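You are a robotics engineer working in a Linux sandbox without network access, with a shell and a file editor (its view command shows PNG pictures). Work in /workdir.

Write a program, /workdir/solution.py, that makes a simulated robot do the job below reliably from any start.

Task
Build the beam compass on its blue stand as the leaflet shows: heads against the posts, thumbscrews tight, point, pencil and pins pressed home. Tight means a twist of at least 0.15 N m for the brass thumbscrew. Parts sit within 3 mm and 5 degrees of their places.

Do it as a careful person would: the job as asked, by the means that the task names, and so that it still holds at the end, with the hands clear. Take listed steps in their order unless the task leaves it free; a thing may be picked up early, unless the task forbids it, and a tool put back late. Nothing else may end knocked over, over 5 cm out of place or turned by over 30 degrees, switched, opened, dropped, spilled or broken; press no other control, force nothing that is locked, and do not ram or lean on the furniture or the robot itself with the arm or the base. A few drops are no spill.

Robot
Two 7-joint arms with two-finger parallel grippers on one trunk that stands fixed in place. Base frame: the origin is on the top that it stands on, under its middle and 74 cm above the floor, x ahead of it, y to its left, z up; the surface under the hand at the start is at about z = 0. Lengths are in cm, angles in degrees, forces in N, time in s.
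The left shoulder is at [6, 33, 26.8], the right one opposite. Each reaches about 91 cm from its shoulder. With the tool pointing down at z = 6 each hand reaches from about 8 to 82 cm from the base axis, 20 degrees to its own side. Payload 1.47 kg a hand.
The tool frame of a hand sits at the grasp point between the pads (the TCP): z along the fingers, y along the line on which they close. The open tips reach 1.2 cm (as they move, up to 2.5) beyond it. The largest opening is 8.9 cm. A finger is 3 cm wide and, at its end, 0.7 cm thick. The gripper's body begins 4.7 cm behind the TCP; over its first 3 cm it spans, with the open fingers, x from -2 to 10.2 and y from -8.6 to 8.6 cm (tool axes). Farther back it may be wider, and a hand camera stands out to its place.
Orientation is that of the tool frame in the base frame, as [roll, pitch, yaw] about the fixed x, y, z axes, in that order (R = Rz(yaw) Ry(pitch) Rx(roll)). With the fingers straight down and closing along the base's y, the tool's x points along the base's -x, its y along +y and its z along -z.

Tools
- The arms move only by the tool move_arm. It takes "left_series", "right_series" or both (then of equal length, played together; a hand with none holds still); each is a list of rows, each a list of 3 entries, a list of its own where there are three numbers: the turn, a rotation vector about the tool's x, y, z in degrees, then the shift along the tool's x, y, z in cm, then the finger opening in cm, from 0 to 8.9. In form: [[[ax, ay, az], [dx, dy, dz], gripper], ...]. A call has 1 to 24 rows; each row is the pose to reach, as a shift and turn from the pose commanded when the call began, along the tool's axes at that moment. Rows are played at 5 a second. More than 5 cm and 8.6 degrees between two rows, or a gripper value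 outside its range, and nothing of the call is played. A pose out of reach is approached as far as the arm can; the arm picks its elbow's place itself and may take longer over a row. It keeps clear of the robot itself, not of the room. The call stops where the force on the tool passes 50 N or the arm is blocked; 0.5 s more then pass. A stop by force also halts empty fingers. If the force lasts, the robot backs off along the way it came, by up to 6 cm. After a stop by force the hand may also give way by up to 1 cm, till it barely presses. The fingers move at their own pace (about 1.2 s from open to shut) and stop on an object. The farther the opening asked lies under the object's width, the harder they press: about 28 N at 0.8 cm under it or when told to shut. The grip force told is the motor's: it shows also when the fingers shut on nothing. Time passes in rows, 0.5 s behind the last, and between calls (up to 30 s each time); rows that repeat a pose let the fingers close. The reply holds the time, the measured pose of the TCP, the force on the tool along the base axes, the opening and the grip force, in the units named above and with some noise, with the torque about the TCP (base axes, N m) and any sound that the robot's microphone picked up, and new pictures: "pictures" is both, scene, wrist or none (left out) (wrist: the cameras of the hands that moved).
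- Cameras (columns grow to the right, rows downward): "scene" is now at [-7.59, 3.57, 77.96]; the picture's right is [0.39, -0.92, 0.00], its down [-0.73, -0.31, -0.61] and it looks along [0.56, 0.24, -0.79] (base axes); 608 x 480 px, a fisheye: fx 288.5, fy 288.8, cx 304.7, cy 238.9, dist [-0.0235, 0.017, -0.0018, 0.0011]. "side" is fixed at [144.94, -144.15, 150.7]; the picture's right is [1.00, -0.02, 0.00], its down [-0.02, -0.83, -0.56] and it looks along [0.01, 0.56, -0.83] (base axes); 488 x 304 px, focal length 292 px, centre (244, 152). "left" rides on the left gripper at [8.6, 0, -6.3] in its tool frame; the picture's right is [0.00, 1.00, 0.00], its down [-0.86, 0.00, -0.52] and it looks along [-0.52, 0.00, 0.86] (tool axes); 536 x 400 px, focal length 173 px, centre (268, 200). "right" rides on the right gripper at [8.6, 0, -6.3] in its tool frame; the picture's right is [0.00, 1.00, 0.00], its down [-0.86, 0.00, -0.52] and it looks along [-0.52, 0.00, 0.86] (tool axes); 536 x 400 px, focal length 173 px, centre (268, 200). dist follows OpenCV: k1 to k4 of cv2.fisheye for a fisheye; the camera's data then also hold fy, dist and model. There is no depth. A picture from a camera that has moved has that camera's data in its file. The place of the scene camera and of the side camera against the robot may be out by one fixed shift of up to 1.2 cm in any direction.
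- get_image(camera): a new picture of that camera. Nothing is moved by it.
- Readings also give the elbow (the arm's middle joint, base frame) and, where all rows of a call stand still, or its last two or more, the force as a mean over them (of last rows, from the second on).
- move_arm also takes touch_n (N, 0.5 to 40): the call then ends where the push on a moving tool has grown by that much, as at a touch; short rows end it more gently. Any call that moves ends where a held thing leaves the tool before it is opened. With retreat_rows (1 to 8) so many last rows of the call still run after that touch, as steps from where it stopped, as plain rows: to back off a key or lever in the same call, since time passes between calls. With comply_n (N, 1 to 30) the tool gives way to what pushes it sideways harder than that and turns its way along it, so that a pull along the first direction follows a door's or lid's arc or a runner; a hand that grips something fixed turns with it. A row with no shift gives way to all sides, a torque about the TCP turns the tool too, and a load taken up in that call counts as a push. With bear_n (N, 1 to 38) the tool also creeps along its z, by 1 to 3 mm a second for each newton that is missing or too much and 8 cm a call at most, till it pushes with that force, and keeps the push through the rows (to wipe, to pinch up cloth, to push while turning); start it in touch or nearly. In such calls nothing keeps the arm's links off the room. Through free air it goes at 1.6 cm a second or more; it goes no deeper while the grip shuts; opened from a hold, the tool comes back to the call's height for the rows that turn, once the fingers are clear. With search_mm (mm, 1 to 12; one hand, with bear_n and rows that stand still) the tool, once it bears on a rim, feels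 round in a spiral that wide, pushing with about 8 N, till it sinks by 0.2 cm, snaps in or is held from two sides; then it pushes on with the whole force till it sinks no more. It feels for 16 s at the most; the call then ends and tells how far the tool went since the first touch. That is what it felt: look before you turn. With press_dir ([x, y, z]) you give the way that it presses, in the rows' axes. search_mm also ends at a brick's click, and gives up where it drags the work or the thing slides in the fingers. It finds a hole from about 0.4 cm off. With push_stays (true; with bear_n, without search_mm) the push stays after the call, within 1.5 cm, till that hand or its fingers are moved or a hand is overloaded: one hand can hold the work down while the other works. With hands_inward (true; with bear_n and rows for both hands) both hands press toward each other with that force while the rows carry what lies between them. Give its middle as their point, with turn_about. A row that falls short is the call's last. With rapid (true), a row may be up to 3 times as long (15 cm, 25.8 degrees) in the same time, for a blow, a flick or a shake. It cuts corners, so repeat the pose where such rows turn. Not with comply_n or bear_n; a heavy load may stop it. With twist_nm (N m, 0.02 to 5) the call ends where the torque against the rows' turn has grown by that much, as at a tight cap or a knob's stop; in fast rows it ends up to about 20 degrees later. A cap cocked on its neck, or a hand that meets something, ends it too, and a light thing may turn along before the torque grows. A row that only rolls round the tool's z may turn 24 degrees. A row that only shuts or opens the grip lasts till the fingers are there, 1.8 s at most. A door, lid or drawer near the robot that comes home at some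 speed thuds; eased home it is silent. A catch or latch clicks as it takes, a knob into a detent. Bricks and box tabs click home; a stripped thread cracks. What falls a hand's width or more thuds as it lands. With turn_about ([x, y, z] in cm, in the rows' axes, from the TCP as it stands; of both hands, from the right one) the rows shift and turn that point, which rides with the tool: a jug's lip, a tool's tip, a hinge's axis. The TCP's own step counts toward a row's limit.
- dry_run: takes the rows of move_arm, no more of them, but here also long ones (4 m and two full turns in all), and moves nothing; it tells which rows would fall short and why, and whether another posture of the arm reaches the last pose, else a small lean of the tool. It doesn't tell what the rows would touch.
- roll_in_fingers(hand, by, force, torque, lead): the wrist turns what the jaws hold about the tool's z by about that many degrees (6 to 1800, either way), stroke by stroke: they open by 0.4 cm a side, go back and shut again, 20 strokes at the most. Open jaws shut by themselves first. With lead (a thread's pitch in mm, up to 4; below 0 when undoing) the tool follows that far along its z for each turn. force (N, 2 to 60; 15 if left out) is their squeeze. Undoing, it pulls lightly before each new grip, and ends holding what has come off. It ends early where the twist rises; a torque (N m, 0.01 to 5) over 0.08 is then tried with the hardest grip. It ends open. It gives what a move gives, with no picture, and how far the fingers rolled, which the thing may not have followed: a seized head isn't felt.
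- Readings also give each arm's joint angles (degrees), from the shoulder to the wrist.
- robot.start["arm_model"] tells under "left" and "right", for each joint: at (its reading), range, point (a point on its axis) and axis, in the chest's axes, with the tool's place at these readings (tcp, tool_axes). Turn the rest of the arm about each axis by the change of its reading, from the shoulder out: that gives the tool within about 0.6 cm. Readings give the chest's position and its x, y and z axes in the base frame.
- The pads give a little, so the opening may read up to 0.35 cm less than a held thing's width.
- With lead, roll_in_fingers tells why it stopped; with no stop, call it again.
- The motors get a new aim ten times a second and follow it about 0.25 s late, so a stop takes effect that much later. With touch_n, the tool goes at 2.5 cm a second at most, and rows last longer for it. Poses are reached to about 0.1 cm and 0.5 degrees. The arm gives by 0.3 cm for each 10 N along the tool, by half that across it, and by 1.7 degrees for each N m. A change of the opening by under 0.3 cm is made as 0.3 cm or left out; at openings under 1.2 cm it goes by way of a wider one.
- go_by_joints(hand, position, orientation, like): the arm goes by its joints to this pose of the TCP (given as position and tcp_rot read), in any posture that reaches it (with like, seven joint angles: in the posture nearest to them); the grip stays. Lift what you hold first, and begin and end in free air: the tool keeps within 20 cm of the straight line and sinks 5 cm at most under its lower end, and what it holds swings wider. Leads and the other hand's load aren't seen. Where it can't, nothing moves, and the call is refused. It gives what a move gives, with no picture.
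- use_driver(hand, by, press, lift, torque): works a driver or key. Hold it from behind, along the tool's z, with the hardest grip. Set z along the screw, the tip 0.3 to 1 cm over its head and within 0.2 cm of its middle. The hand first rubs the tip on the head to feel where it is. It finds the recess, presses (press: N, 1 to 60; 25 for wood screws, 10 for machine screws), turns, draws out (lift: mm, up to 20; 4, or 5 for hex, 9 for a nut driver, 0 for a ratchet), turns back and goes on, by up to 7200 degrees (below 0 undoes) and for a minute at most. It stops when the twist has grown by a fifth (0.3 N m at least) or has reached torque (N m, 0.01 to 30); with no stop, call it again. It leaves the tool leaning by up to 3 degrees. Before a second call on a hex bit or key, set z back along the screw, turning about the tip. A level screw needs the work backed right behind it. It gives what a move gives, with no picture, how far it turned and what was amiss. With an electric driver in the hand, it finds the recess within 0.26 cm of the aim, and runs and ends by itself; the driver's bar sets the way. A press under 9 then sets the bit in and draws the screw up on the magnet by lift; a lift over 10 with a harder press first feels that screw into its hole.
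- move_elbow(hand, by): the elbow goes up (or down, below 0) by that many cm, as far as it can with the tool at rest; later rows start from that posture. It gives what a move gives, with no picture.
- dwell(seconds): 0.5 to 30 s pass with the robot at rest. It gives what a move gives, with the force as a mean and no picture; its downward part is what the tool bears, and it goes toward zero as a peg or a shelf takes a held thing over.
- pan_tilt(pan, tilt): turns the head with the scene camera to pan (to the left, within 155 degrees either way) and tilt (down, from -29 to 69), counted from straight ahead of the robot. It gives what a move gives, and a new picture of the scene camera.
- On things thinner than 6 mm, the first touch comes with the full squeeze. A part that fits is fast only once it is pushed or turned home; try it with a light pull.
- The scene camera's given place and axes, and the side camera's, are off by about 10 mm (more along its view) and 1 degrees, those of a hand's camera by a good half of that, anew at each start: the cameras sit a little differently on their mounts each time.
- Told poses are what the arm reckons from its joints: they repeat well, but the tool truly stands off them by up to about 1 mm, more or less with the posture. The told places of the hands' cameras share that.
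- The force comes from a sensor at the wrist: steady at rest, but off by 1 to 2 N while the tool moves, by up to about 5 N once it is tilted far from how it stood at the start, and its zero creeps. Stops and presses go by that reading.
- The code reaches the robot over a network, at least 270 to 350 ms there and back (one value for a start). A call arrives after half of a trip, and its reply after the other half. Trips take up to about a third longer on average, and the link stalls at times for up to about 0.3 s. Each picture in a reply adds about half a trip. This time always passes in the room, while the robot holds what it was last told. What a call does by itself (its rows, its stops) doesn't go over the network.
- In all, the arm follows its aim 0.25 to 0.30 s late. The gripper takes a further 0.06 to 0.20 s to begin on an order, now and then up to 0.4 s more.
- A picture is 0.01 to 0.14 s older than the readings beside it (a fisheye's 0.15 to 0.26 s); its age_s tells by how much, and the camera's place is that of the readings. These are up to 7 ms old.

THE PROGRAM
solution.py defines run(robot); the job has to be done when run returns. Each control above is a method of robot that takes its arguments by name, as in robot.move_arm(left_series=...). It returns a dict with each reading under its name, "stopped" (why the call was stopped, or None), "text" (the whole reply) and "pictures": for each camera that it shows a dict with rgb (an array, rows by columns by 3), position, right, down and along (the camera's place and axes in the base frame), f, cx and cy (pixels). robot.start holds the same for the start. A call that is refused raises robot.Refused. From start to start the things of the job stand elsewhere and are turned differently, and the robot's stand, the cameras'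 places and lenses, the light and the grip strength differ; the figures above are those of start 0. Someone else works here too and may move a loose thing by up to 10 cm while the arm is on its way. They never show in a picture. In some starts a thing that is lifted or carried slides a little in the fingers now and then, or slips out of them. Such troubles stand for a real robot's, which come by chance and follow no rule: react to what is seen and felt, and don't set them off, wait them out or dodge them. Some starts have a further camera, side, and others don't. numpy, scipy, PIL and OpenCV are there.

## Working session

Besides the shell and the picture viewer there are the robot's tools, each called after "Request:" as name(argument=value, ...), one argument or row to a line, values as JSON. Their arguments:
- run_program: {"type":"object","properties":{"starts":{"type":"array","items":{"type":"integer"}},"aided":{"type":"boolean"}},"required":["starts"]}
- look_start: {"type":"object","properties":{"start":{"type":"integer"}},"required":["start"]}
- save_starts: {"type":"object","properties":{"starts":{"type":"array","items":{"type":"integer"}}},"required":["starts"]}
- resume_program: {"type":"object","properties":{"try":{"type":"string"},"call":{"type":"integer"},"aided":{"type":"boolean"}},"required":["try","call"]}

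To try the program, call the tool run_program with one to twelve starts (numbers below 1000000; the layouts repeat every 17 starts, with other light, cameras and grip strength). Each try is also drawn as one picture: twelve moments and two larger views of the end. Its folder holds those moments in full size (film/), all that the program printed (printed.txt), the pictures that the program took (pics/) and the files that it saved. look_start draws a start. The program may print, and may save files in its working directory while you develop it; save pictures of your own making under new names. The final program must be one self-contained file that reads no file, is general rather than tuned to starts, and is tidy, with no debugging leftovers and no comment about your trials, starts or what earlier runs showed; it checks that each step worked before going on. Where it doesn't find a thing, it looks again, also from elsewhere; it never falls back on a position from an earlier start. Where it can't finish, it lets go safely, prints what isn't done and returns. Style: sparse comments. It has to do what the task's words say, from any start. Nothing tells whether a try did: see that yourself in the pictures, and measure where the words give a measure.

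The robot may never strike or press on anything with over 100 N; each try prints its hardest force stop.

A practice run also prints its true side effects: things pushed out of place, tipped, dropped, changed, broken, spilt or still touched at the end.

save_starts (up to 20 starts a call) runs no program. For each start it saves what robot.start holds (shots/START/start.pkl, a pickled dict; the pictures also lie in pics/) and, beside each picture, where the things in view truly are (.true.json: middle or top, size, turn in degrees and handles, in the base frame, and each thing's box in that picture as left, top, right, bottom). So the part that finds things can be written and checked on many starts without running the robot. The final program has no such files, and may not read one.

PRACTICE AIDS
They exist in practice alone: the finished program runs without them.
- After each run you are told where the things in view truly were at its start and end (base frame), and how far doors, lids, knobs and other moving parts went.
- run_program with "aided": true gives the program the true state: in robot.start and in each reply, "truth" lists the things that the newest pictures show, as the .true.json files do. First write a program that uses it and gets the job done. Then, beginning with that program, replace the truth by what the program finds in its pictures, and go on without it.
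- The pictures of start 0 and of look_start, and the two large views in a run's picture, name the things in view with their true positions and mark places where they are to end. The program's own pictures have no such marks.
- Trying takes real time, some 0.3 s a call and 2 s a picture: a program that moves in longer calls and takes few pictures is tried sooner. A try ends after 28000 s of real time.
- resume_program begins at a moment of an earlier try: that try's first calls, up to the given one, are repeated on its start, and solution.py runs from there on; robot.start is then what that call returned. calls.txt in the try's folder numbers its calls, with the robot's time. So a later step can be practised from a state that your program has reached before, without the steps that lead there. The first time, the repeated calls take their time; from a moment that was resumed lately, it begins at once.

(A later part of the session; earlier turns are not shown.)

Request:
run_program(
  starts=[0,1,2,3,4,5,6,8,9,10,11,14],
  aided=true,
)

```text
start 0: the program ran to its end; ended at 1507 s after 667 calls; force stops 0; side effects: none; picture: runs/032_start0/film.png
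truly, at the start (base frame, cm): compass beam middle [53.7, 2.5, 1.8], turned 69.0 degrees; dark sliding head middle [32.8, -14.5, 2.7], turned 43.0 degrees; red sliding head middle [30.1, 21.2, 2.7], turned 16.0 degrees; brass thumbscrew middle [33.1, -23.3, 1.7], turned -160.0 degrees; steel centre point middle [48.5, -17.9, 4.9], turned 90.0 degrees; black stop pin middle [48.1, -29.3, 1.5], turned 120.0 degrees; brass thumbscrew middle [38.5, 36.0, 3.0], turned 90.0 degrees; blue pencil stub middle [48.6, 28.0, 4.9], turned 90.0 degrees; black stop pin middle [43.8, 33.2, 1.5], turned 105.0 degrees
truly, at the end (base frame, cm): compass beam middle [39.1, 5.0, 7.6], turned -90.0 degrees; dark sliding head middle [40.4, -5.5, 7.7], turned 90.0 degrees; red sliding head middle [40.4, 15.5, 7.7], turned 89.0 degrees; brass thumbscrew middle [39.2, -5.5, 10.6], turned 170.0 degrees; steel centre point middle [41.9, -5.5, 7.3], turned 149.0 degrees; black stop pin middle [39.2, -9.8, 8.7], turned -70.0 degrees; brass thumbscrew middle [39.2, 15.5, 10.6], turned -69.0 degrees; blue pencil stub middle [41.9, 15.4, 7.3], turned 26.0 degrees; black stop pin middle [39.2, 19.8, 8.7], turned 106.0 degrees; compass stand middle [39.6, 5.0, 4.6], turned 90.0 degrees; compass board middle [44.5, 5.0, 2.2], turned 90.0 degrees
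the dark head: the right arm was stopped: stopped (right hand): the held thing left the tool; the commanded pose is now the measured one
The compass is built.

start 1: the program ran to its end; ended at 1415 s after 644 calls; force stops 0; side effects: none; picture: runs/032_start1/film.png
truly, at the start (base frame, cm): compass beam middle [51.8, 9.2, 1.8], turned -91.0 degrees; dark sliding head middle [34.0, -15.3, 2.7], turned -121.0 degrees; red sliding head middle [37.1, 28.4, 2.7], turned 96.0 degrees; brass thumbscrew middle [37.1, -31.1, 1.7], turned 146.0 degrees; steel centre point middle [48.5, -17.9, 4.9], turned 90.0 degrees; black stop pin middle [45.6, -23.3, 1.5], turned -165.0 degrees; brass thumbscrew middle [37.8, 44.0, 1.7], turned 168.0 degrees; blue pencil stub middle [48.6, 28.0, 4.9], turned 90.0 degrees; black stop pin middle [44.2, 43.7, 1.5], turned -150.0 degrees; compass stand middle [39.5, 5.0, 4.6], turned 90.0 degrees; compass board middle [44.5, 5.0, 2.2], turned 90.0 degrees
truly, at the end (base frame, cm): compass beam middle [39.0, 4.9, 7.6], turned 90.0 degrees; dark sliding head middle [40.3, -5.6, 7.7], turned 89.0 degrees; red sliding head middle [40.3, 15.4, 7.7], turned 89.0 degrees; brass thumbscrew middle [39.1, -5.6, 10.6], turned -158.0 degrees; steel centre point middle [41.8, -5.6, 7.3], turned 152.0 degrees; black stop pin middle [39.0, -9.9, 8.7], turned -104.0 degrees; brass thumbscrew middle [39.1, 15.4, 10.6], turned -126.0 degrees; blue pencil stub middle [41.8, 15.3, 7.3], turned 31.0 degrees; black stop pin middle [39.1, 19.7, 8.7], turned 71.0 degrees; compass stand middle [39.5, 4.9, 4.6], turned 90.0 degrees; compass board middle [44.5, 5.0, 2.2], turned 90.0 degrees
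the left thumbscrew: the left arm was stopped: stopped (left hand): the arm was blocked (upper arm on something outside); the commanded pose is now the measured one
The compass is built.

start 2: the program ran to its end; ended at 1506 s after 666 calls; force stops 0; side effects: none; picture: runs/032_start2/film.png
truly, at the start (base frame, cm): compass beam middle [54.0, 5.0, 2.7], turned 90.0 degrees; dark sliding head middle [31.6, -18.9, 2.7], turned 110.0 degrees; red sliding head middle [31.0, 30.6, 2.7], turned 92.0 degrees; brass thumbscrew middle [33.7, -33.5, 1.7], turned 166.0 degrees; steel centre point middle [48.5, -18.0, 4.9], turned 90.0 degrees; black stop pin middle [41.4, -32.3, 1.5], turned -144.0 degrees; brass thumbscrew middle [37.3, 41.5, 1.7], turned 75.0 degrees; blue pencil stub middle [48.6, 28.0, 4.9], turned 90.0 degrees; black stop pin middle [47.6, 42.3, 1.5], turned -176.0 degrees; compass stand middle [39.5, 5.0, 4.6], turned 90.0 degrees; compass leaflet middle [17.0, -1.1, 13.3], turned 91.0 degrees; compass board middle [44.5, 5.0, 2.2], turned 90.0 degrees
truly, at the end (base frame, cm): compass beam middle [39.0, 5.0, 7.6], turned -90.0 degrees; dark sliding head middle [40.3, -5.5, 7.7], turned 89.0 degrees; red sliding head middle [40.3, 15.5, 7.7], turned 89.0 degrees; brass thumbscrew middle [39.1, -5.5, 10.6], turned 170.0 degrees; steel centre point middle [41.8, -5.5, 7.3], turned 152.0 degrees; black stop pin middle [39.0, -9.8, 8.7], turned -72.0 degrees; brass thumbscrew middle [39.1, 15.5, 10.6], turned -93.0 degrees; black stop pin middle [39.1, 19.8, 8.7], turned 145.0 degrees; compass stand middle [39.5, 5.0, 4.6], turned 90.0 degrees; compass board middle [44.5, 5.0, 2.2], turned 90.0 degrees
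the dark head: the right hand was stopped: stopped in row 4 (right hand): the held thing left the tool; the commanded pose is now the measured one
the left pin: it no longer lies where it was seen
The compass is built.

start 3: the program ran to its end; ended at 1510 s after 639 calls; force stops 0; side effects: none; picture: runs/032_start3/film.png
truly, at the start (base frame, cm): compass beam middle [52.3, 2.1, 2.4], turned -105.0 degrees; dark sliding head middle [33.3, -29.4, 2.7], turned -159.0 degrees; red sliding head middle [31.1, 26.9, 2.7], turned -14.0 degrees; brass thumbscrew middle [37.4, -37.7, 1.7], turned -13.0 degrees; steel centre point middle [48.5, -23.0, 4.9], turned 90.0 degrees; black stop pin middle [42.6, -37.2, 1.5], turned 170.0 degrees; brass thumbscrew middle [37.8, 35.2, 1.7], turned 116.0 degrees; blue pencil stub middle [48.6, 23.0, 4.9], turned 90.0 degrees; black stop pin middle [48.5, 34.7, 1.5], turned 127.0 degrees; compass stand middle [39.5, 0.0, 4.6], turned 90.0 degrees; compass board middle [44.5, 0.0, 2.2], turned 90.0 degrees; compass leaflet middle [16.4, -1.1, 13.3], turned 91.0 degrees
truly, at the end (base frame, cm): compass beam middle [39.1, 0.0, 7.6], turned 90.0 degrees; dark sliding head middle [40.3, -10.5, 7.7], turned 89.0 degrees; red sliding head middle [40.4, 10.4, 7.7], turned 89.0 degrees; brass thumbscrew middle [39.1, -10.5, 10.6], turned -162.0 degrees; steel centre point middle [41.8, -10.6, 7.3], turned 157.0 degrees; black stop pin middle [39.1, -14.8, 8.7], turned -106.0 degrees; brass thumbscrew middle [39.2, 10.5, 10.6], turned -108.0 degrees; black stop pin middle [39.1, 14.8, 8.7], turned 105.0 degrees
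The compass is built.

start 4: the program ran to its end; ended at 971 s after 389 calls; force stops 0; side effects: none; picture: runs/032_start4/film.png
truly, at the start (base frame, cm): compass beam middle [51.9, 0.2, 2.3], turned 82.0 degrees; dark sliding head middle [39.4, -16.2, 2.7], turned -160.0 degrees; red sliding head middle [32.4, 28.2, 2.7], turned -159.0 degrees; brass thumbscrew middle [35.4, -30.5, 1.7], turned -57.0 degrees; steel centre point middle [48.5, -18.0, 4.9], turned 90.0 degrees; black stop pin middle [44.8, -34.5, 1.5], turned -98.0 degrees; brass thumbscrew middle [36.0, 37.3, 1.7], turned -164.0 degrees; blue pencil stub middle [48.6, 28.0, 4.9], turned 90.0 degrees; black stop pin middle [44.4, 42.6, 1.5], turned -120.0 degrees; compass stand middle [39.5, 5.0, 4.6], turned 90.0 degrees; compass board middle [44.5, 5.0, 2.2], turned 90.0 degrees; compass leaflet middle [16.6, 0.3, 13.3], turned 90.0 degrees
truly, at the end (base frame, cm): compass beam middle [39.0, 5.1, 7.6], turned -90.0 degrees; dark sliding head middle [40.2, -5.4, 7.7], turned 89.0 degrees; red sliding head middle [40.2, 15.6, 7.7], turned 90.0 degrees; brass thumbscrew middle [39.0, -5.4, 10.6], turned -161.0 degrees; steel centre point middle [48.6, -17.9, 4.9], turned 90.0 degrees; black stop pin middle [44.9, -34.5, 1.5], turned -98.0 degrees; brass thumbscrew middle [36.0, 37.4, 1.7], turned -164.0 degrees; blue pencil stub middle [48.6, 28.0, 4.9], turned 90.0 degrees; black stop pin middle [44.4, 42.6, 1.5], turned -120.0 degrees; compass stand middle [39.5, 5.1, 4.6], turned 90.0 degrees; compass board middle [44.5, 5.0, 2.2], turned 90.0 degrees
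the left thumbscrew: no grip suits it
the left thumbscrew: no grip suits it
the left thumbscrew: no grip suits it
the left thumbscrew: no grip suits it
the left thumbscrew: no grip suits it
the left thumbscrew: no grip suits it
the left thumbscrew: no grip suits it
Not mounted: the left thumbscrew, the point, the pencil, the right pin, the left pin

start 5: the program ran to its end; ended at 1351 s after 597 calls; force stops 0; side effects: none; picture: runs/032_start5/film.png
truly, at the start (base frame, cm): compass beam middle [54.0, 5.0, 2.7], turned 90.0 degrees; dark sliding head middle [32.1, -17.0, 2.7], turned 9.0 degrees; red sliding head middle [36.1, 25.8, 2.7], turned 19.0 degrees; brass thumbscrew middle [37.9, -22.7, 1.7], turned -36.0 degrees; steel centre point middle [48.5, -18.0, 4.9], turned 90.0 degrees; black stop pin middle [42.9, -27.1, 1.5], turned 123.0 degrees; brass thumbscrew middle [38.5, 36.0, 3.0], turned 90.0 degrees; blue pencil stub middle [48.6, 28.0, 4.9], turned 90.0 degrees; black stop pin middle [44.9, 39.9, 1.5], turned -111.0 degrees; compass stand middle [39.5, 5.0, 4.6], turned 90.0 degrees; compass board middle [44.5, 5.0, 2.2], turned 90.0 degrees; compass leaflet middle [16.7, 0.4, 13.3], turned 89.0 degrees
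truly, at the end (base frame, cm): compass beam middle [39.1, 5.0, 7.6], turned 90.0 degrees; dark sliding head middle [40.3, -5.6, 7.7], turned 90.0 degrees; red sliding head middle [40.3, 20.9, 7.6], turned 90.0 degrees; brass thumbscrew middle [38.0, -22.7, 1.7], turned -35.0 degrees; steel centre point middle [48.6, -17.9, 4.9], turned 90.0 degrees; black stop pin middle [42.9, -27.0, 1.5], turned 123.0 degrees; brass thumbscrew middle [38.5, 36.0, 3.0], turned 90.0 degrees; blue pencil stub middle [48.6, 28.1, 4.9], turned 90.0 degrees; compass stand middle [39.6, 5.0, 4.6], turned 90.0 degrees; compass board middle [44.5, 5.0, 2.2], turned 90.0 degrees
the red head: the red head does not reach its post
the red head: the red head does not reach its post
the red head: the red head does not reach its post
the red head: the red head does not reach its post
the red head: the red head does not reach its post
the red head: the red head does not reach its post
the red head: the red head does not reach its post
Not mounted: the red head, the right thumbscrew, the left thumbscrew, the point, the pencil, the right pin, the left pin

start 6: the program ran to its end; ended at 1354 s after 611 calls; force stops 0; side effects: none; picture: runs/032_start6/film.png
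truly, at the start (base frame, cm): compass beam middle [54.2, -2.0, 2.7], turned -82.0 degrees; dark sliding head middle [33.8, -24.9, 2.7], turned -59.0 degrees; red sliding head middle [39.5, 20.3, 2.7], turned -163.0 degrees; brass thumbscrew middle [37.8, -33.1, 1.7], turned 176.0 degrees; steel centre point middle [48.5, -22.9, 4.9], turned 90.0 degrees; brass thumbscrew middle [37.4, 37.4, 1.7], turned 175.0 degrees; blue pencil stub middle [48.6, 23.0, 4.9], turned 90.0 degrees; black stop pin middle [47.4, 37.5, 1.5], turned 129.0 degrees; compass leaflet middle [16.5, 2.8, 13.3], turned 91.0 degrees; compass board middle [44.5, 0.0, 2.2], turned 90.0 degrees
truly, at the end (base frame, cm): compass beam middle [39.1, 0.0, 7.6], turned -90.0 degrees; dark sliding head middle [40.3, -10.5, 7.7], turned 90.0 degrees; red sliding head middle [40.3, 15.5, 7.6], turned 90.0 degrees; brass thumbscrew middle [37.9, -33.1, 1.7], turned 175.0 degrees; steel centre point middle [48.6, -22.9, 4.9], turned 90.0 degrees; black stop pin middle [42.9, -40.6, 1.5], turned -76.0 degrees; brass thumbscrew middle [37.4, 37.4, 1.7], turned 175.0 degrees; blue pencil stub middle [48.6, 23.1, 4.9], turned 90.0 degrees
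the red head: the red head does not reach its post
the red head: the red head does not reach its post
the red head: the red head does not reach its post
the red head: the red head does not reach its post
the red head: the red head does not reach its post
the red head: the red head does not reach its post
the red head: the red head does not reach its post
Not mounted: the red head, the right thumbscrew, the left thumbscrew, the point, the pencil, the right pin, the left pin

start 8: the program ran to its end; ended at 1147 s after 540 calls; force stops 0; side effects: none; picture: runs/032_start8/film.png
truly, at the start (base frame, cm): compass beam middle [54.0, 0.0, 2.7], turned 90.0 degrees; dark sliding head middle [33.0, -25.2, 2.7], turned -93.0 degrees; red sliding head middle [38.0, 22.1, 2.7], turned -148.0 degrees; brass thumbscrew middle [41.2, -32.1, 1.7], turned 18.0 degrees; steel centre point middle [48.5, -23.0, 4.9], turned 90.0 degrees; black stop pin middle [43.2, -39.4, 1.5], turned -96.0 degrees; brass thumbscrew middle [40.0, 39.5, 1.7], turned -140.0 degrees; blue pencil stub middle [48.6, 23.0, 4.9], turned 90.0 degrees; black stop pin middle [46.3, 38.3, 1.5], turned 132.0 degrees; compass stand middle [39.5, 0.0, 4.6], turned 90.0 degrees; compass board middle [44.5, 0.0, 2.2], turned 90.0 degrees; compass leaflet middle [16.1, -2.3, 13.3], turned 91.0 degrees
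truly, at the end (base frame, cm): compass beam middle [39.1, -0.1, 7.6], turned -90.0 degrees; dark sliding head middle [40.3, -16.0, 7.6], turned 90.0 degrees; red sliding head middle [38.1, 22.0, 2.7], turned -148.0 degrees; brass thumbscrew middle [41.2, -32.1, 1.7], turned 18.0 degrees; steel centre point middle [48.6, -23.0, 4.9], turned 90.0 degrees; black stop pin middle [43.2, -39.4, 1.5], turned -96.0 degrees; brass thumbscrew middle [40.0, 39.5, 1.7], turned -140.0 degrees
the beam: the left hand was stopped: stopped in row 4 (left hand): the held thing left the tool; the commanded pose is now the measured one
the dark head: the dark head does not reach its post
the dark head: the dark head does not reach its post
the dark head: the dark head does not reach its post
the dark head: the dark head does not reach its post
the dark head: the dark head does not reach its post
the dark head: the dark head does not reach its post
the dark head: the dark head does not reach its post
Not mounted: the dark head, the red head, the right thumbscrew, the left thumbscrew, the point, the pencil, the right pin, the left pin

start 9: the program ran to its end; ended at 1143 s after 522 calls; force stops 0; side effects: none; picture: runs/032_start9/film.png
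truly, at the start (base frame, cm): compass beam middle [53.4, 1.4, 2.5], turned 101.0 degrees; dark sliding head middle [40.1, -20.0, 2.7], turned -66.0 degrees; red sliding head middle [45.0, 24.5, 2.7], turned 180.0 degrees; brass thumbscrew middle [38.4, -30.2, 1.7], turned -3.0 degrees; steel centre point middle [48.5, -17.9, 4.9], turned 90.0 degrees; black stop pin middle [47.1, -34.2, 1.5], turned -103.0 degrees; brass thumbscrew middle [44.9, 35.0, 1.7], turned 60.0 degrees; blue pencil stub middle [48.6, 28.0, 4.9], turned 90.0 degrees; black stop pin middle [47.4, 39.8, 1.5], turned 111.0 degrees; compass stand middle [39.5, 5.0, 4.6], turned 90.0 degrees; compass board middle [44.5, 5.0, 2.2], turned 90.0 degrees
truly, at the end (base frame, cm): compass beam middle [39.0, 5.1, 7.6], turned 90.0 degrees; dark sliding head middle [40.2, -10.2, 7.6], turned 90.0 degrees; red sliding head middle [45.0, 24.6, 2.7], turned 180.0 degrees; brass thumbscrew middle [38.4, -30.2, 1.7], turned -3.0 degrees; steel centre point middle [48.6, -17.9, 4.9], turned 90.0 degrees; black stop pin middle [47.1, -34.2, 1.5], turned -103.0 degrees; brass thumbscrew middle [44.9, 35.0, 1.7], turned 60.0 degrees; compass stand middle [39.5, 5.1, 4.6], turned 90.0 degrees; compass board middle [44.5, 5.0, 2.2], turned 90.0 degrees
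the dark head: the dark head does not reach its post
the dark head: the dark head does not reach its post
the dark head: the dark head does not reach its post
the dark head: the dark head does not reach its post
the dark head: the dark head does not reach its post
the dark head: the dark head does not reach its post
the dark head: the dark head does not reach its post
Not mounted: the dark head, the red head, the right thumbscrew, the left thumbscrew, the point, the pencil, the right pin, the left pin

start 10: the program ran to its end; ended at 1140 s after 517 calls; force stops 0; side effects: none; picture: runs/032_start10/film.png
truly, at the start (base frame, cm): compass beam middle [54.0, 5.0, 2.7], turned 90.0 degrees; dark sliding head middle [37.8, -18.7, 2.7], turned -174.0 degrees; red sliding head middle [38.5, 26.7, 2.7], turned 58.0 degrees; brass thumbscrew middle [34.7, -35.2, 1.7], turned -126.0 degrees; steel centre point middle [48.5, -17.9, 4.9], turned 90.0 degrees; brass thumbscrew middle [44.5, 45.9, 1.7], turned 136.0 degrees; blue pencil stub middle [48.6, 28.0, 4.9], turned 90.0 degrees; black stop pin middle [47.7, 40.7, 1.5], turned 165.0 degrees; compass stand middle [39.5, 5.0, 4.6], turned 90.0 degrees; compass leaflet middle [16.8, 2.8, 13.3], turned 91.0 degrees
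truly, at the end (base frame, cm): compass beam middle [39.1, 5.0, 7.6], turned -90.0 degrees; dark sliding head middle [40.3, -10.9, 7.6], turned 90.0 degrees; red sliding head middle [38.5, 26.7, 2.7], turned 58.0 degrees; brass thumbscrew middle [34.8, -35.2, 1.7], turned -126.0 degrees; steel centre point middle [48.6, -17.9, 4.9], turned 90.0 degrees; black stop pin middle [42.3, -31.9, 1.5], turned 111.0 degrees; brass thumbscrew middle [44.5, 45.9, 1.7], turned 136.0 degrees; compass stand middle [39.6, 5.0, 4.6], turned 90.0 degrees; compass board middle [44.5, 5.0, 2.2], turned 90.0 degrees
the dark head: the dark head does not reach its post
the dark head: the dark head does not reach its post
the dark head: the dark head does not reach its post
the dark head: the dark head does not reach its post
the dark head: the dark head does not reach its post
the dark head: the dark head does not reach its post
the dark head: the dark head does not reach its post
Not mounted: the dark head, the red head, the right thumbscrew, the left thumbscrew, the point, the pencil, the right pin, the left pin

start 11: the program ran to its end; ended at 1546 s after 692 calls; force stops 0; side effects: none; picture: runs/032_start11/film.png
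truly, at the start (base frame, cm): compass beam middle [54.0, -5.0, 2.7], turned 90.0 degrees; dark sliding head middle [31.6, -27.5, 2.7], turned -79.0 degrees; red sliding head middle [43.6, 19.3, 2.7], turned 24.0 degrees; brass thumbscrew middle [35.8, -32.7, 1.7], turned 146.0 degrees; steel centre point middle [48.5, -28.0, 4.9], turned 90.0 degrees; black stop pin middle [46.6, -41.5, 1.5], turned 176.0 degrees; brass thumbscrew middle [42.5, 37.0, 1.3], turned 81.0 degrees; blue pencil stub middle [48.6, 18.0, 4.9], turned 90.0 degrees; black stop pin middle [45.2, 29.1, 1.5], turned -139.0 degrees; compass stand middle [39.5, -5.0, 4.6], turned 90.0 degrees; compass board middle [44.5, -5.0, 2.2], turned 90.0 degrees; compass leaflet middle [16.5, -5.3, 13.3], turned 92.0 degrees
truly, at the end (base frame, cm): compass beam middle [39.0, -4.9, 7.6], turned -90.0 degrees; dark sliding head middle [40.3, -15.5, 7.7], turned 89.0 degrees; red sliding head middle [40.3, 5.5, 7.7], turned 90.0 degrees; brass thumbscrew middle [39.1, -15.4, 10.6], turned -163.0 degrees; steel centre point middle [48.6, -27.9, 4.9], turned 90.0 degrees; black stop pin middle [46.6, -41.5, 1.5], turned 176.0 degrees; brass thumbscrew middle [42.5, 37.0, 1.3], turned 81.0 degrees; compass stand middle [39.6, -4.9, 4.6], turned 90.0 degrees; compass board middle [44.5, -5.0, 2.2], turned 90.0 degrees; compass leaflet middle [16.5, -5.3, 13.3], turned 92.0 degrees
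the left thumbscrew: it is not to be seen
the left thumbscrew: the left hand was stopped: stopped in row 8 (left hand): the arm was blocked (forearm on something outside); the commanded pose is now the measured one
the left thumbscrew: it is not to be seen
the left thumbscrew: it is not to be seen
the left thumbscrew: it is not to be seen
the left thumbscrew: it is not to be seen
the left thumbscrew: it is not to be seen
Not mounted: the left thumbscrew, the point, the pencil, the right pin, the left pin

start 14: the program ran to its end; ended at 718 s after 405 calls; force stops 0; side effects: none; picture: runs/032_start14/film.png
truly, at the start (base frame, cm): compass beam middle [55.5, 6.4, 1.8], turned 69.0 degrees; dark sliding head middle [30.9, -15.1, 2.7], turned 23.0 degrees; red sliding head middle [29.5, 32.0, 2.7], turned -133.0 degrees; brass thumbscrew middle [38.4, -22.3, 1.7], turned 42.0 degrees; steel centre point middle [48.5, -17.9, 4.9], turned 90.0 degrees; black stop pin middle [42.5, -30.1, 1.5], turned 95.0 degrees; brass thumbscrew middle [39.8, 38.1, 1.7], turned 5.0 degrees; blue pencil stub middle [48.6, 28.0, 4.9], turned 90.0 degrees; black stop pin middle [46.8, 38.1, 1.5], turned 89.0 degrees; compass stand middle [39.5, 5.0, 4.6], turned 90.0 degrees; compass board middle [44.5, 5.0, 2.2], turned 90.0 degrees
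truly, at the end (base frame, cm): compass beam middle [39.5, 3.0, 7.6], turned -91.0 degrees; dark sliding head middle [40.6, -7.5, 7.7], turned 89.0 degrees; red sliding head middle [30.3, 30.5, 2.7], turned -137.0 degrees; brass thumbscrew middle [38.5, -24.4, 2.1], turned -5.0 degrees; steel centre point middle [48.6, -20.3, 4.9], turned 90.0 degrees; black stop pin middle [42.4, -31.7, 1.5], turned 95.0 degrees; brass thumbscrew middle [41.1, 36.4, 1.7], turned 26.0 degrees; compass stand middle [40.0, 3.0, 4.6], turned 89.0 degrees; compass board middle [45.0, 2.9, 2.2], turned 89.0 degrees
the red head: the left arm finds no free way
the red head: the left arm finds no free way
the red head: the left arm finds no free way
the red head: the left arm finds no free way
the red head: the left arm finds no free way
the red head: the left arm finds no free way
the red head: the left arm finds no free way
Not mounted: the red head, the right thumbscrew, the left thumbscrew, the point, the pencil, the right pin, the left pin
```

```bash
cd /workdir && for s in 0 1 2 3 4 5 6 8 9 10 11 14; do echo "--- $s"; grep -E '^== ' runs/032_start$s/trace.txt | tail -1; done; grep -E '^== |^!!' runs/032_start0/trace.txt | cut -c1-170
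```

```text
--- 0
== step press the left pin t=1366 cpu 81 real 2155
--- 1
== step press the left pin t=1280 cpu 67 real 2129
--- 2
== step press the left pin t=1339 cpu 72 real 2283
--- 3
== step press the left pin t=1257 cpu 62 real 2122
--- 4
== step tighten the left thumbscrew t=609 cpu 133 real 1422
--- 5
== step slide_head the red head t=234 cpu 30 real 414
--- 6
== step slide_head the red head t=287 cpu 53 real 482
--- 8
== step slide_head the dark head t=91 cpu 38 real 300
--- 9
== step slide_head the dark head t=94 cpu 29 real 255
--- 10
== step slide_head the dark head t=95 cpu 26 real 251
--- 11
== step tighten the left thumbscrew t=558 cpu 93 real 1371
--- 14
== step slide_head the red head t=260 cpu 30 real 440
== step get_bearings left t=0 cpu 1 real 0
== step get_bearings right t=5 cpu 11 real 59
== step seat_beam the beam t=48 cpu 20 real 118
== step slide_head the dark head t=88 cpu 34 real 247
!! the dark head: the right arm was stopped: stopped (right hand): the held thing left the tool; the commanded pose is now the measured one
== step slide_head the red head t=354 cpu 50 real 590
== step tighten the right thumbscrew t=450 cpu 53 real 763
== step tighten the left thumbscrew t=531 cpu 58 real 1181
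== step press the point t=809 cpu 63 real 1591
== step press the pencil t=1112 cpu 69 real 1781
== step press the right pin t=1234 cpu 75 real 1976
== step press the left pin t=1366 cpu 81 real 2155
!! The compass is built.
```

```bash
cd /workdir && awk '/^== step slide_head the dark/,/^== step slide_head the red/' runs/032_start9/trace.txt | cut -c1-200 | head -90
```

```text
== step slide_head the dark head t=94 cpu 29 real 255
   shot 23 r t=168 slide_head>fetch>find>close_ups>look
   shot 24 r t=172 slide_head>fetch>find>close_ups>look
      sight 0.72 0.72 0.22 0.22 dark [  41.18  -19.51    0.88   -0.13    0.57 -155.61] m=0.72 [23, 24] err [-0.05 -0.03 -0.02] tilt 0
   plan the dark head 1.0s ('pick', array([ 39.7 , -19.27,   3.63]), array([180.  ,   0.42, -65.61]), 'put z', array([-0., -0., -1.]), 'x', array([ 0.,  1., -0.]), 'grip', array([ 1.25, -0.85,  2.71])
   shot 25 r t=179 slide_head>fetch>pick
      confirm d=[-0.   -0.03 -0.01] dark [  41.17  -19.53    0.9    -0.41    0.44 -155.39] m=0.75 [25] err [-0.05 -0.06  0.  ] tilt 0
      r pick {'touch_n': 5} off [ 0.01 -0.04 -0.06] at [ 39.72 -19.33   4.56] F [-0.3  0.   0.3] w 6.48   
      r pick {'touch_n': 5} off [-0.05  0.03 -0.  ] at [ 39.65 -19.26   3.62] F [-0.4  0.   0.3] w 6.48   
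   shot 26 r t=185 slide_head>fetch>pick
      confirm d=[-0.    0.01  0.  ] dark [  41.18  -19.51    0.91    0.01    0.9  -155.25] m=0.67 [25, 26] err [-0.06 -0.05  0.  ] tilt 0
      l touch {'touch_n': 3} off [ 0.04 -0.07  0.56] at [39.05 11.58 10.94] F [ 0.6  0.3 -0.2] w 0.0  TOUCH 
      felt -0.04 holding
      l holding {'bear_n': 15, 'push_stays': True, 'comply_n': 1} off [-0.02  0.01 -0.02] at [39.03 11.59 10.92] F [ 1.  -2.  13.5] w 0.0   
   shot 27 r t=212 slide_head>glance
   shot 28 r t=214 slide_head>glance
      check_grip d=[ 0.02 -0.01 -0.  ] dark [ 41.98 -13.78   9.89  -0.38   0.37   0.14] m=0.67 [28] err [ 0.04  0.03 -0.02] tilt 0
   shot 29 r t=216 slide_head
      locate d=[ 0.05  0.04 -0.03] compass stand [39.05  5.   -0.04  0.11 -0.11 -0.06] m=0.51 [27, 28, 29] err [ 0.04 -0.01 -0.03] tilt 0
      locate d=[-0.01  0.11 -0.04] beam [39.04  4.98  6.63 -0.08 -0.13 -0.13] m=0.62 [27, 28, 29] err [ 0.03 -0.02 -0.07] tilt 0
      check_grip d=[-0.  0.  0.] dark [ 38.92 -13.73   5.94  -0.15   0.08  -0.36] m=0.66 [29] err [-0.03 -0.03  0.04] tilt 1
      r slide_head {'touch_n': 4} off [-0.01  0.03 -0.  ] at [ 40.19 -11.8    8.62] F [0.  0.1 0. ] w 5.29   
      r slide_head {'touch_n': 4, 'comply_n': 1.5} off [-0.03 -2.92 -0.06] at [ 40.18 -11.16   8.56] F [-0.3 -0.4  0.3] w 5.29  TOUCH 
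      r slide_head {'touch_n': 4, 'comply_n': 1.5} off [-0.   -3.55  0.  ] at [ 40.19 -11.16   8.56] F [ 0.2 -0.1  0.3] w 5.29  TOUCH 
      r slide_head {'touch_n': 6, 'comply_n': 1.5} off [-0.01 -3.52 -0.  ] at [ 40.19 -11.13   8.56] F [0.5 0.4 0. ] w 5.29  TOUCH 
      r slide_head {'touch_n': 6, 'comply_n': 1.5} off [-0.01 -3.53  0.  ] at [ 40.19 -11.13   8.56] F [ 0.4 -0.1  0.1] w 5.29  TOUCH 
      r slide_head {'touch_n': 8, 'comply_n': 1.5} off [ 0.01 -3.51  0.  ] at [ 40.21 -11.11   8.56] F [ 0.4 -0.3  0. ] w 5.29  TOUCH 
      r slide_head {'touch_n': 10, 'comply_n': 1.5} off [-0.01 -3.52  0.  ] at [ 40.21 -11.11   8.56] F [-0.2 -0.1  0. ] w 5.29  TOUCH 
   shot 30 r t=248 slide_head>close_gap>glance
   shot 31 r t=250 slide_head>close_gap>glance
      locate d=[-0.07  0.03 -0.03] compass stand [38.99  5.02 -0.03 -0.08 -0.06 -0.07] m=0.47 [30, 31] err [-0.02  0.03 -0.03] tilt 0
      locate d=[ 0.04 -0.03  0.  ] dark [ 38.89 -10.25   5.86   0.1    2.03  -0.05] m=0.67 [30, 31] err [-0.   -0.05  0.01] tilt 2
      gap 4.82 true 4.75
      l touch {'touch_n': 3} off [0.08 0.02 0.56] at [39.07 11.74 10.94] F [0.4 0.3 0.1] w 0.0  TOUCH 
      felt -0.04 holding
      l holding {'bear_n': 15, 'push_stays': True, 'comply_n': 1} off [ 0.   -0.02 -0.02] at [39.07 11.72 10.92] F [ 0.  -0.3 15.8] w 0.0   
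      r close_gap {'touch_n': 4} off [-0.   -0.01  0.02] at [ 38.96 -14.06  11.2 ] F [-0.3  0.1  0.4] w 0.0   
      r close_gap {'touch_n': 4} off [ 0.   -1.58 -0.  ] at [ 38.97 -13.26  11.18] F [-0.2 -0.4  0.2] w 0.0  TOUCH 
   shot 32 r t=288 slide_head>close_gap>glance
   shot 33 r t=291 slide_head>close_gap>glance
      locate d=[ 0.02  0.08 -0.15] compass stand [39.02  5.1  -0.15 -0.03 -0.14  0.02] m=0.56 [32, 33] err [ 0.01  0.11 -0.15] tilt 0
      locate d=[-0.04 -0.03  0.  ] dark [ 38.9  -10.19   5.76   0.07   2.25  -0.  ] m=0.68 [32, 33] err [ 0.02  0.   -0.09] tilt 2
      gap 4.85 true 4.75
      l touch {'touch_n': 3} off [-0.01 -0.09  0.56] at [39.01 11.71 10.94] F [0.1 0.5 0.5] w 0.0  TOUCH 
      felt -0.04 holding
      l holding {'bear_n': 15, 'push_stays': True, 'comply_n': 1} off [ 0.    0.01 -0.02] at [39.01 11.72 10.92] F [ 1.   0.4 13.8] w 0.0   
      r close_gap {'touch_n': 4} off [-0.01 -0.04 -0.07] at [ 39.02 -14.03  11.11] F [-0.4  0.1  0.3] w 0.0   
      r close_gap {'touch_n': 4} off [ 0.   -1.62 -0.  ] at [ 39.03 -13.24  11.16] F [-0.1 -0.5  0.4] w 0.0  TOUCH 
   shot 34 r t=328 slide_head>close_gap>glance
   shot 35 r t=330 slide_head>close_gap>glance
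      locate d=[-0.02 -0.05 -0.1 ] compass stand [39.02  5.04 -0.11 -0.09 -0.14  0.03] m=0.57 [34, 35] err [ 0.    0.05 -0.1 ] tilt 0
      locate d=[0.01 0.01 0.04] dark [ 38.9  -10.25   5.84  -0.05   2.35   0.11] m=0.69 [34, 35] err [ 0.02 -0.04 -0.02] tilt 2
      gap 4.84 true 4.75
      l touch {'touch_n': 3} off [ 0.01 -0.03  0.56] at [39.02 11.71 10.94] F [0.2 0.3 0.4] w 0.0  TOUCH 
      felt -0.04 holding
      l holding {'bear_n': 15, 'push_stays': True, 'comply_n': 1} off [ 0.02 -0.03 -0.01] at [39.04 11.68 10.93] F [ 0.7 -0.1 15.7] w 0.0   
      r close_gap {'touch_n': 4} off [ 0.03  0.06 -0.01] at [ 39.05 -13.99  11.17] F [-0.3 -0.1  0.3] w 0.0   
      r close_gap {'touch_n': 4} off [-0.05 -1.61  0.06] at [ 38.98 -13.27  11.23] F [-0.3 -0.5  0.2] w 0.0  TOUCH 
!! the dark head: the dark head does not reach its post
   shot 36 r t=367 survey>look
   shot 37 r t=371 survey>look
      sight 0.54 0.14 0.14 thumbscrew [ 39.84 -31.75   1.06 -30.09 -69.81 -39.76] m=0.54 [36, 37] err [ 0.05 -0.08 -0.07] tilt 74
      sight 0.42 0.39 0.35 0.32 steel [ 44.04  10.59   2.82 -62.92 -67.27 -68.63] m=0.47 [36, 37] err [-4.72 32.44 -1.73] tilt 1
      sight 0.59 0.36 0.35 0.27 stop pin [ 46.1  -33.92   1.4  119.45 -15.74 119.08] m=0.59 [36, 37] err [ 0.06 -0.   -0.1 ] tilt 90
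   shot 38 r t=379 slide_head>close_gap>glance
   shot 39 r t=381 slide_head>close_gap>glance
      locate d=[-0.03  0.01 -0.08] compass stand [39.03  5.   -0.08 -0.02 -0.1  -0.06] m=0.55 [38, 39] err [ 0.03  0.01 -0.08] tilt 0
      locate d=[-0.01  0.05  0.01] dark [ 38.88 -10.24   5.83   0.18   2.42   0.18] m=0.69 [38, 39] err [ 0.01 -0.04 -0.02] tilt 2
      gap 4.79 true 4.75
      l touch {'touch_n': 3} off [-0.   -0.06  0.55] at [39.04 11.64 10.93] F [0.4 0.5 0. ] w 0.0  TOUCH 
      felt -0.05 holding
      l holding {'bear_n': 15, 'push_stays': True, 'comply_n': 1} off [ 0.03 -0.02 -0.01] at [39.07 11.62 10.92] F [ 0.   1.4 16.8] w 0.0   
      r close_gap {'touch_n': 4} off [-0.04  0.02  0.01] at [ 38.97 -14.02  11.19] F [-0.4  0.1  0.3] w 0.0   
      r close_gap {'touch_n': 4} off [-0.05 -1.59  0.02] at [ 38.96 -13.23  11.2 ] F [-0.3 -0.4  0.4] w 0.0  TOUCH 
   shot 40 r t=417 slide_head>close_gap>glance
   shot 41 r t=420 slide_head>close_gap>glance
      locate d=[-0.    0.06 -0.13] compass stand [39.03  5.06 -0.13 -0.03 -0.04  0.  ] m=0.56 [40, 41] err [ 0.03  0.06 -0.13] tilt 0
      locate d=[-0.01 -0.03  0.01] dark [ 38.89 -10.2    5.78   0.2    2.49   0.11] m=0.68 [40, 41] err [ 0.01 -0.01 -0.07] tilt 2
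      gap 4.82 true 4.75
      l touch {'touch_n': 3} off [ 0.04 -0.06  0.55] at [39.07 11.7  10.93] F [0.5 0.4 0.1] w 0.0  TOUCH 
      felt -0.05 holding
      l holding {'bear_n': 15, 'push_stays': True, 'comply_n': 1} off [ 0.03 -0.03 -0.01] at [39.1  11.67 10.92] F [ 1.3  0.7 13.6] w 0.0   
      r close_gap {'touch_n': 4} off [-0.02 -0.03  0.  ] at [ 39.01 -14.03  11.18] F [-0.5  0.1  0.4] w 0.0   
      r close_gap {'touch_n': 4} off [ 0.01 -1.64  0.04] at [ 39.04 -13.28  11.22] F [-0.4 -0.7  0.4] w 0.0  TOUCH 
   shot 42 r t=455 slide_head>close_gap>glance
   shot 43 r t=458 slide_head>close_gap>glance
      locate d=[-0.02 -0.07 -0.04] compass stand [39.02  4.99 -0.04 -0.04 -0.04 -0.02] m=0.55 [42, 43] err [ 0.02 -0.01 -0.04] tilt 0
      locate d=[0.04 0.   0.01] dark [ 38.91 -10.28   5.86   0.07   2.28   0.05] m=0.68 [42, 43] err [ 0.03 -0.08  0.01] tilt 2
      gap 4.82 true 4.75
      l touch {'touch_n': 3} off [ 0.03 -0.07  0.57] at [39.05 11.62 10.95] F [0.6 0.5 0.5] w 0.0  TOUCH 
```

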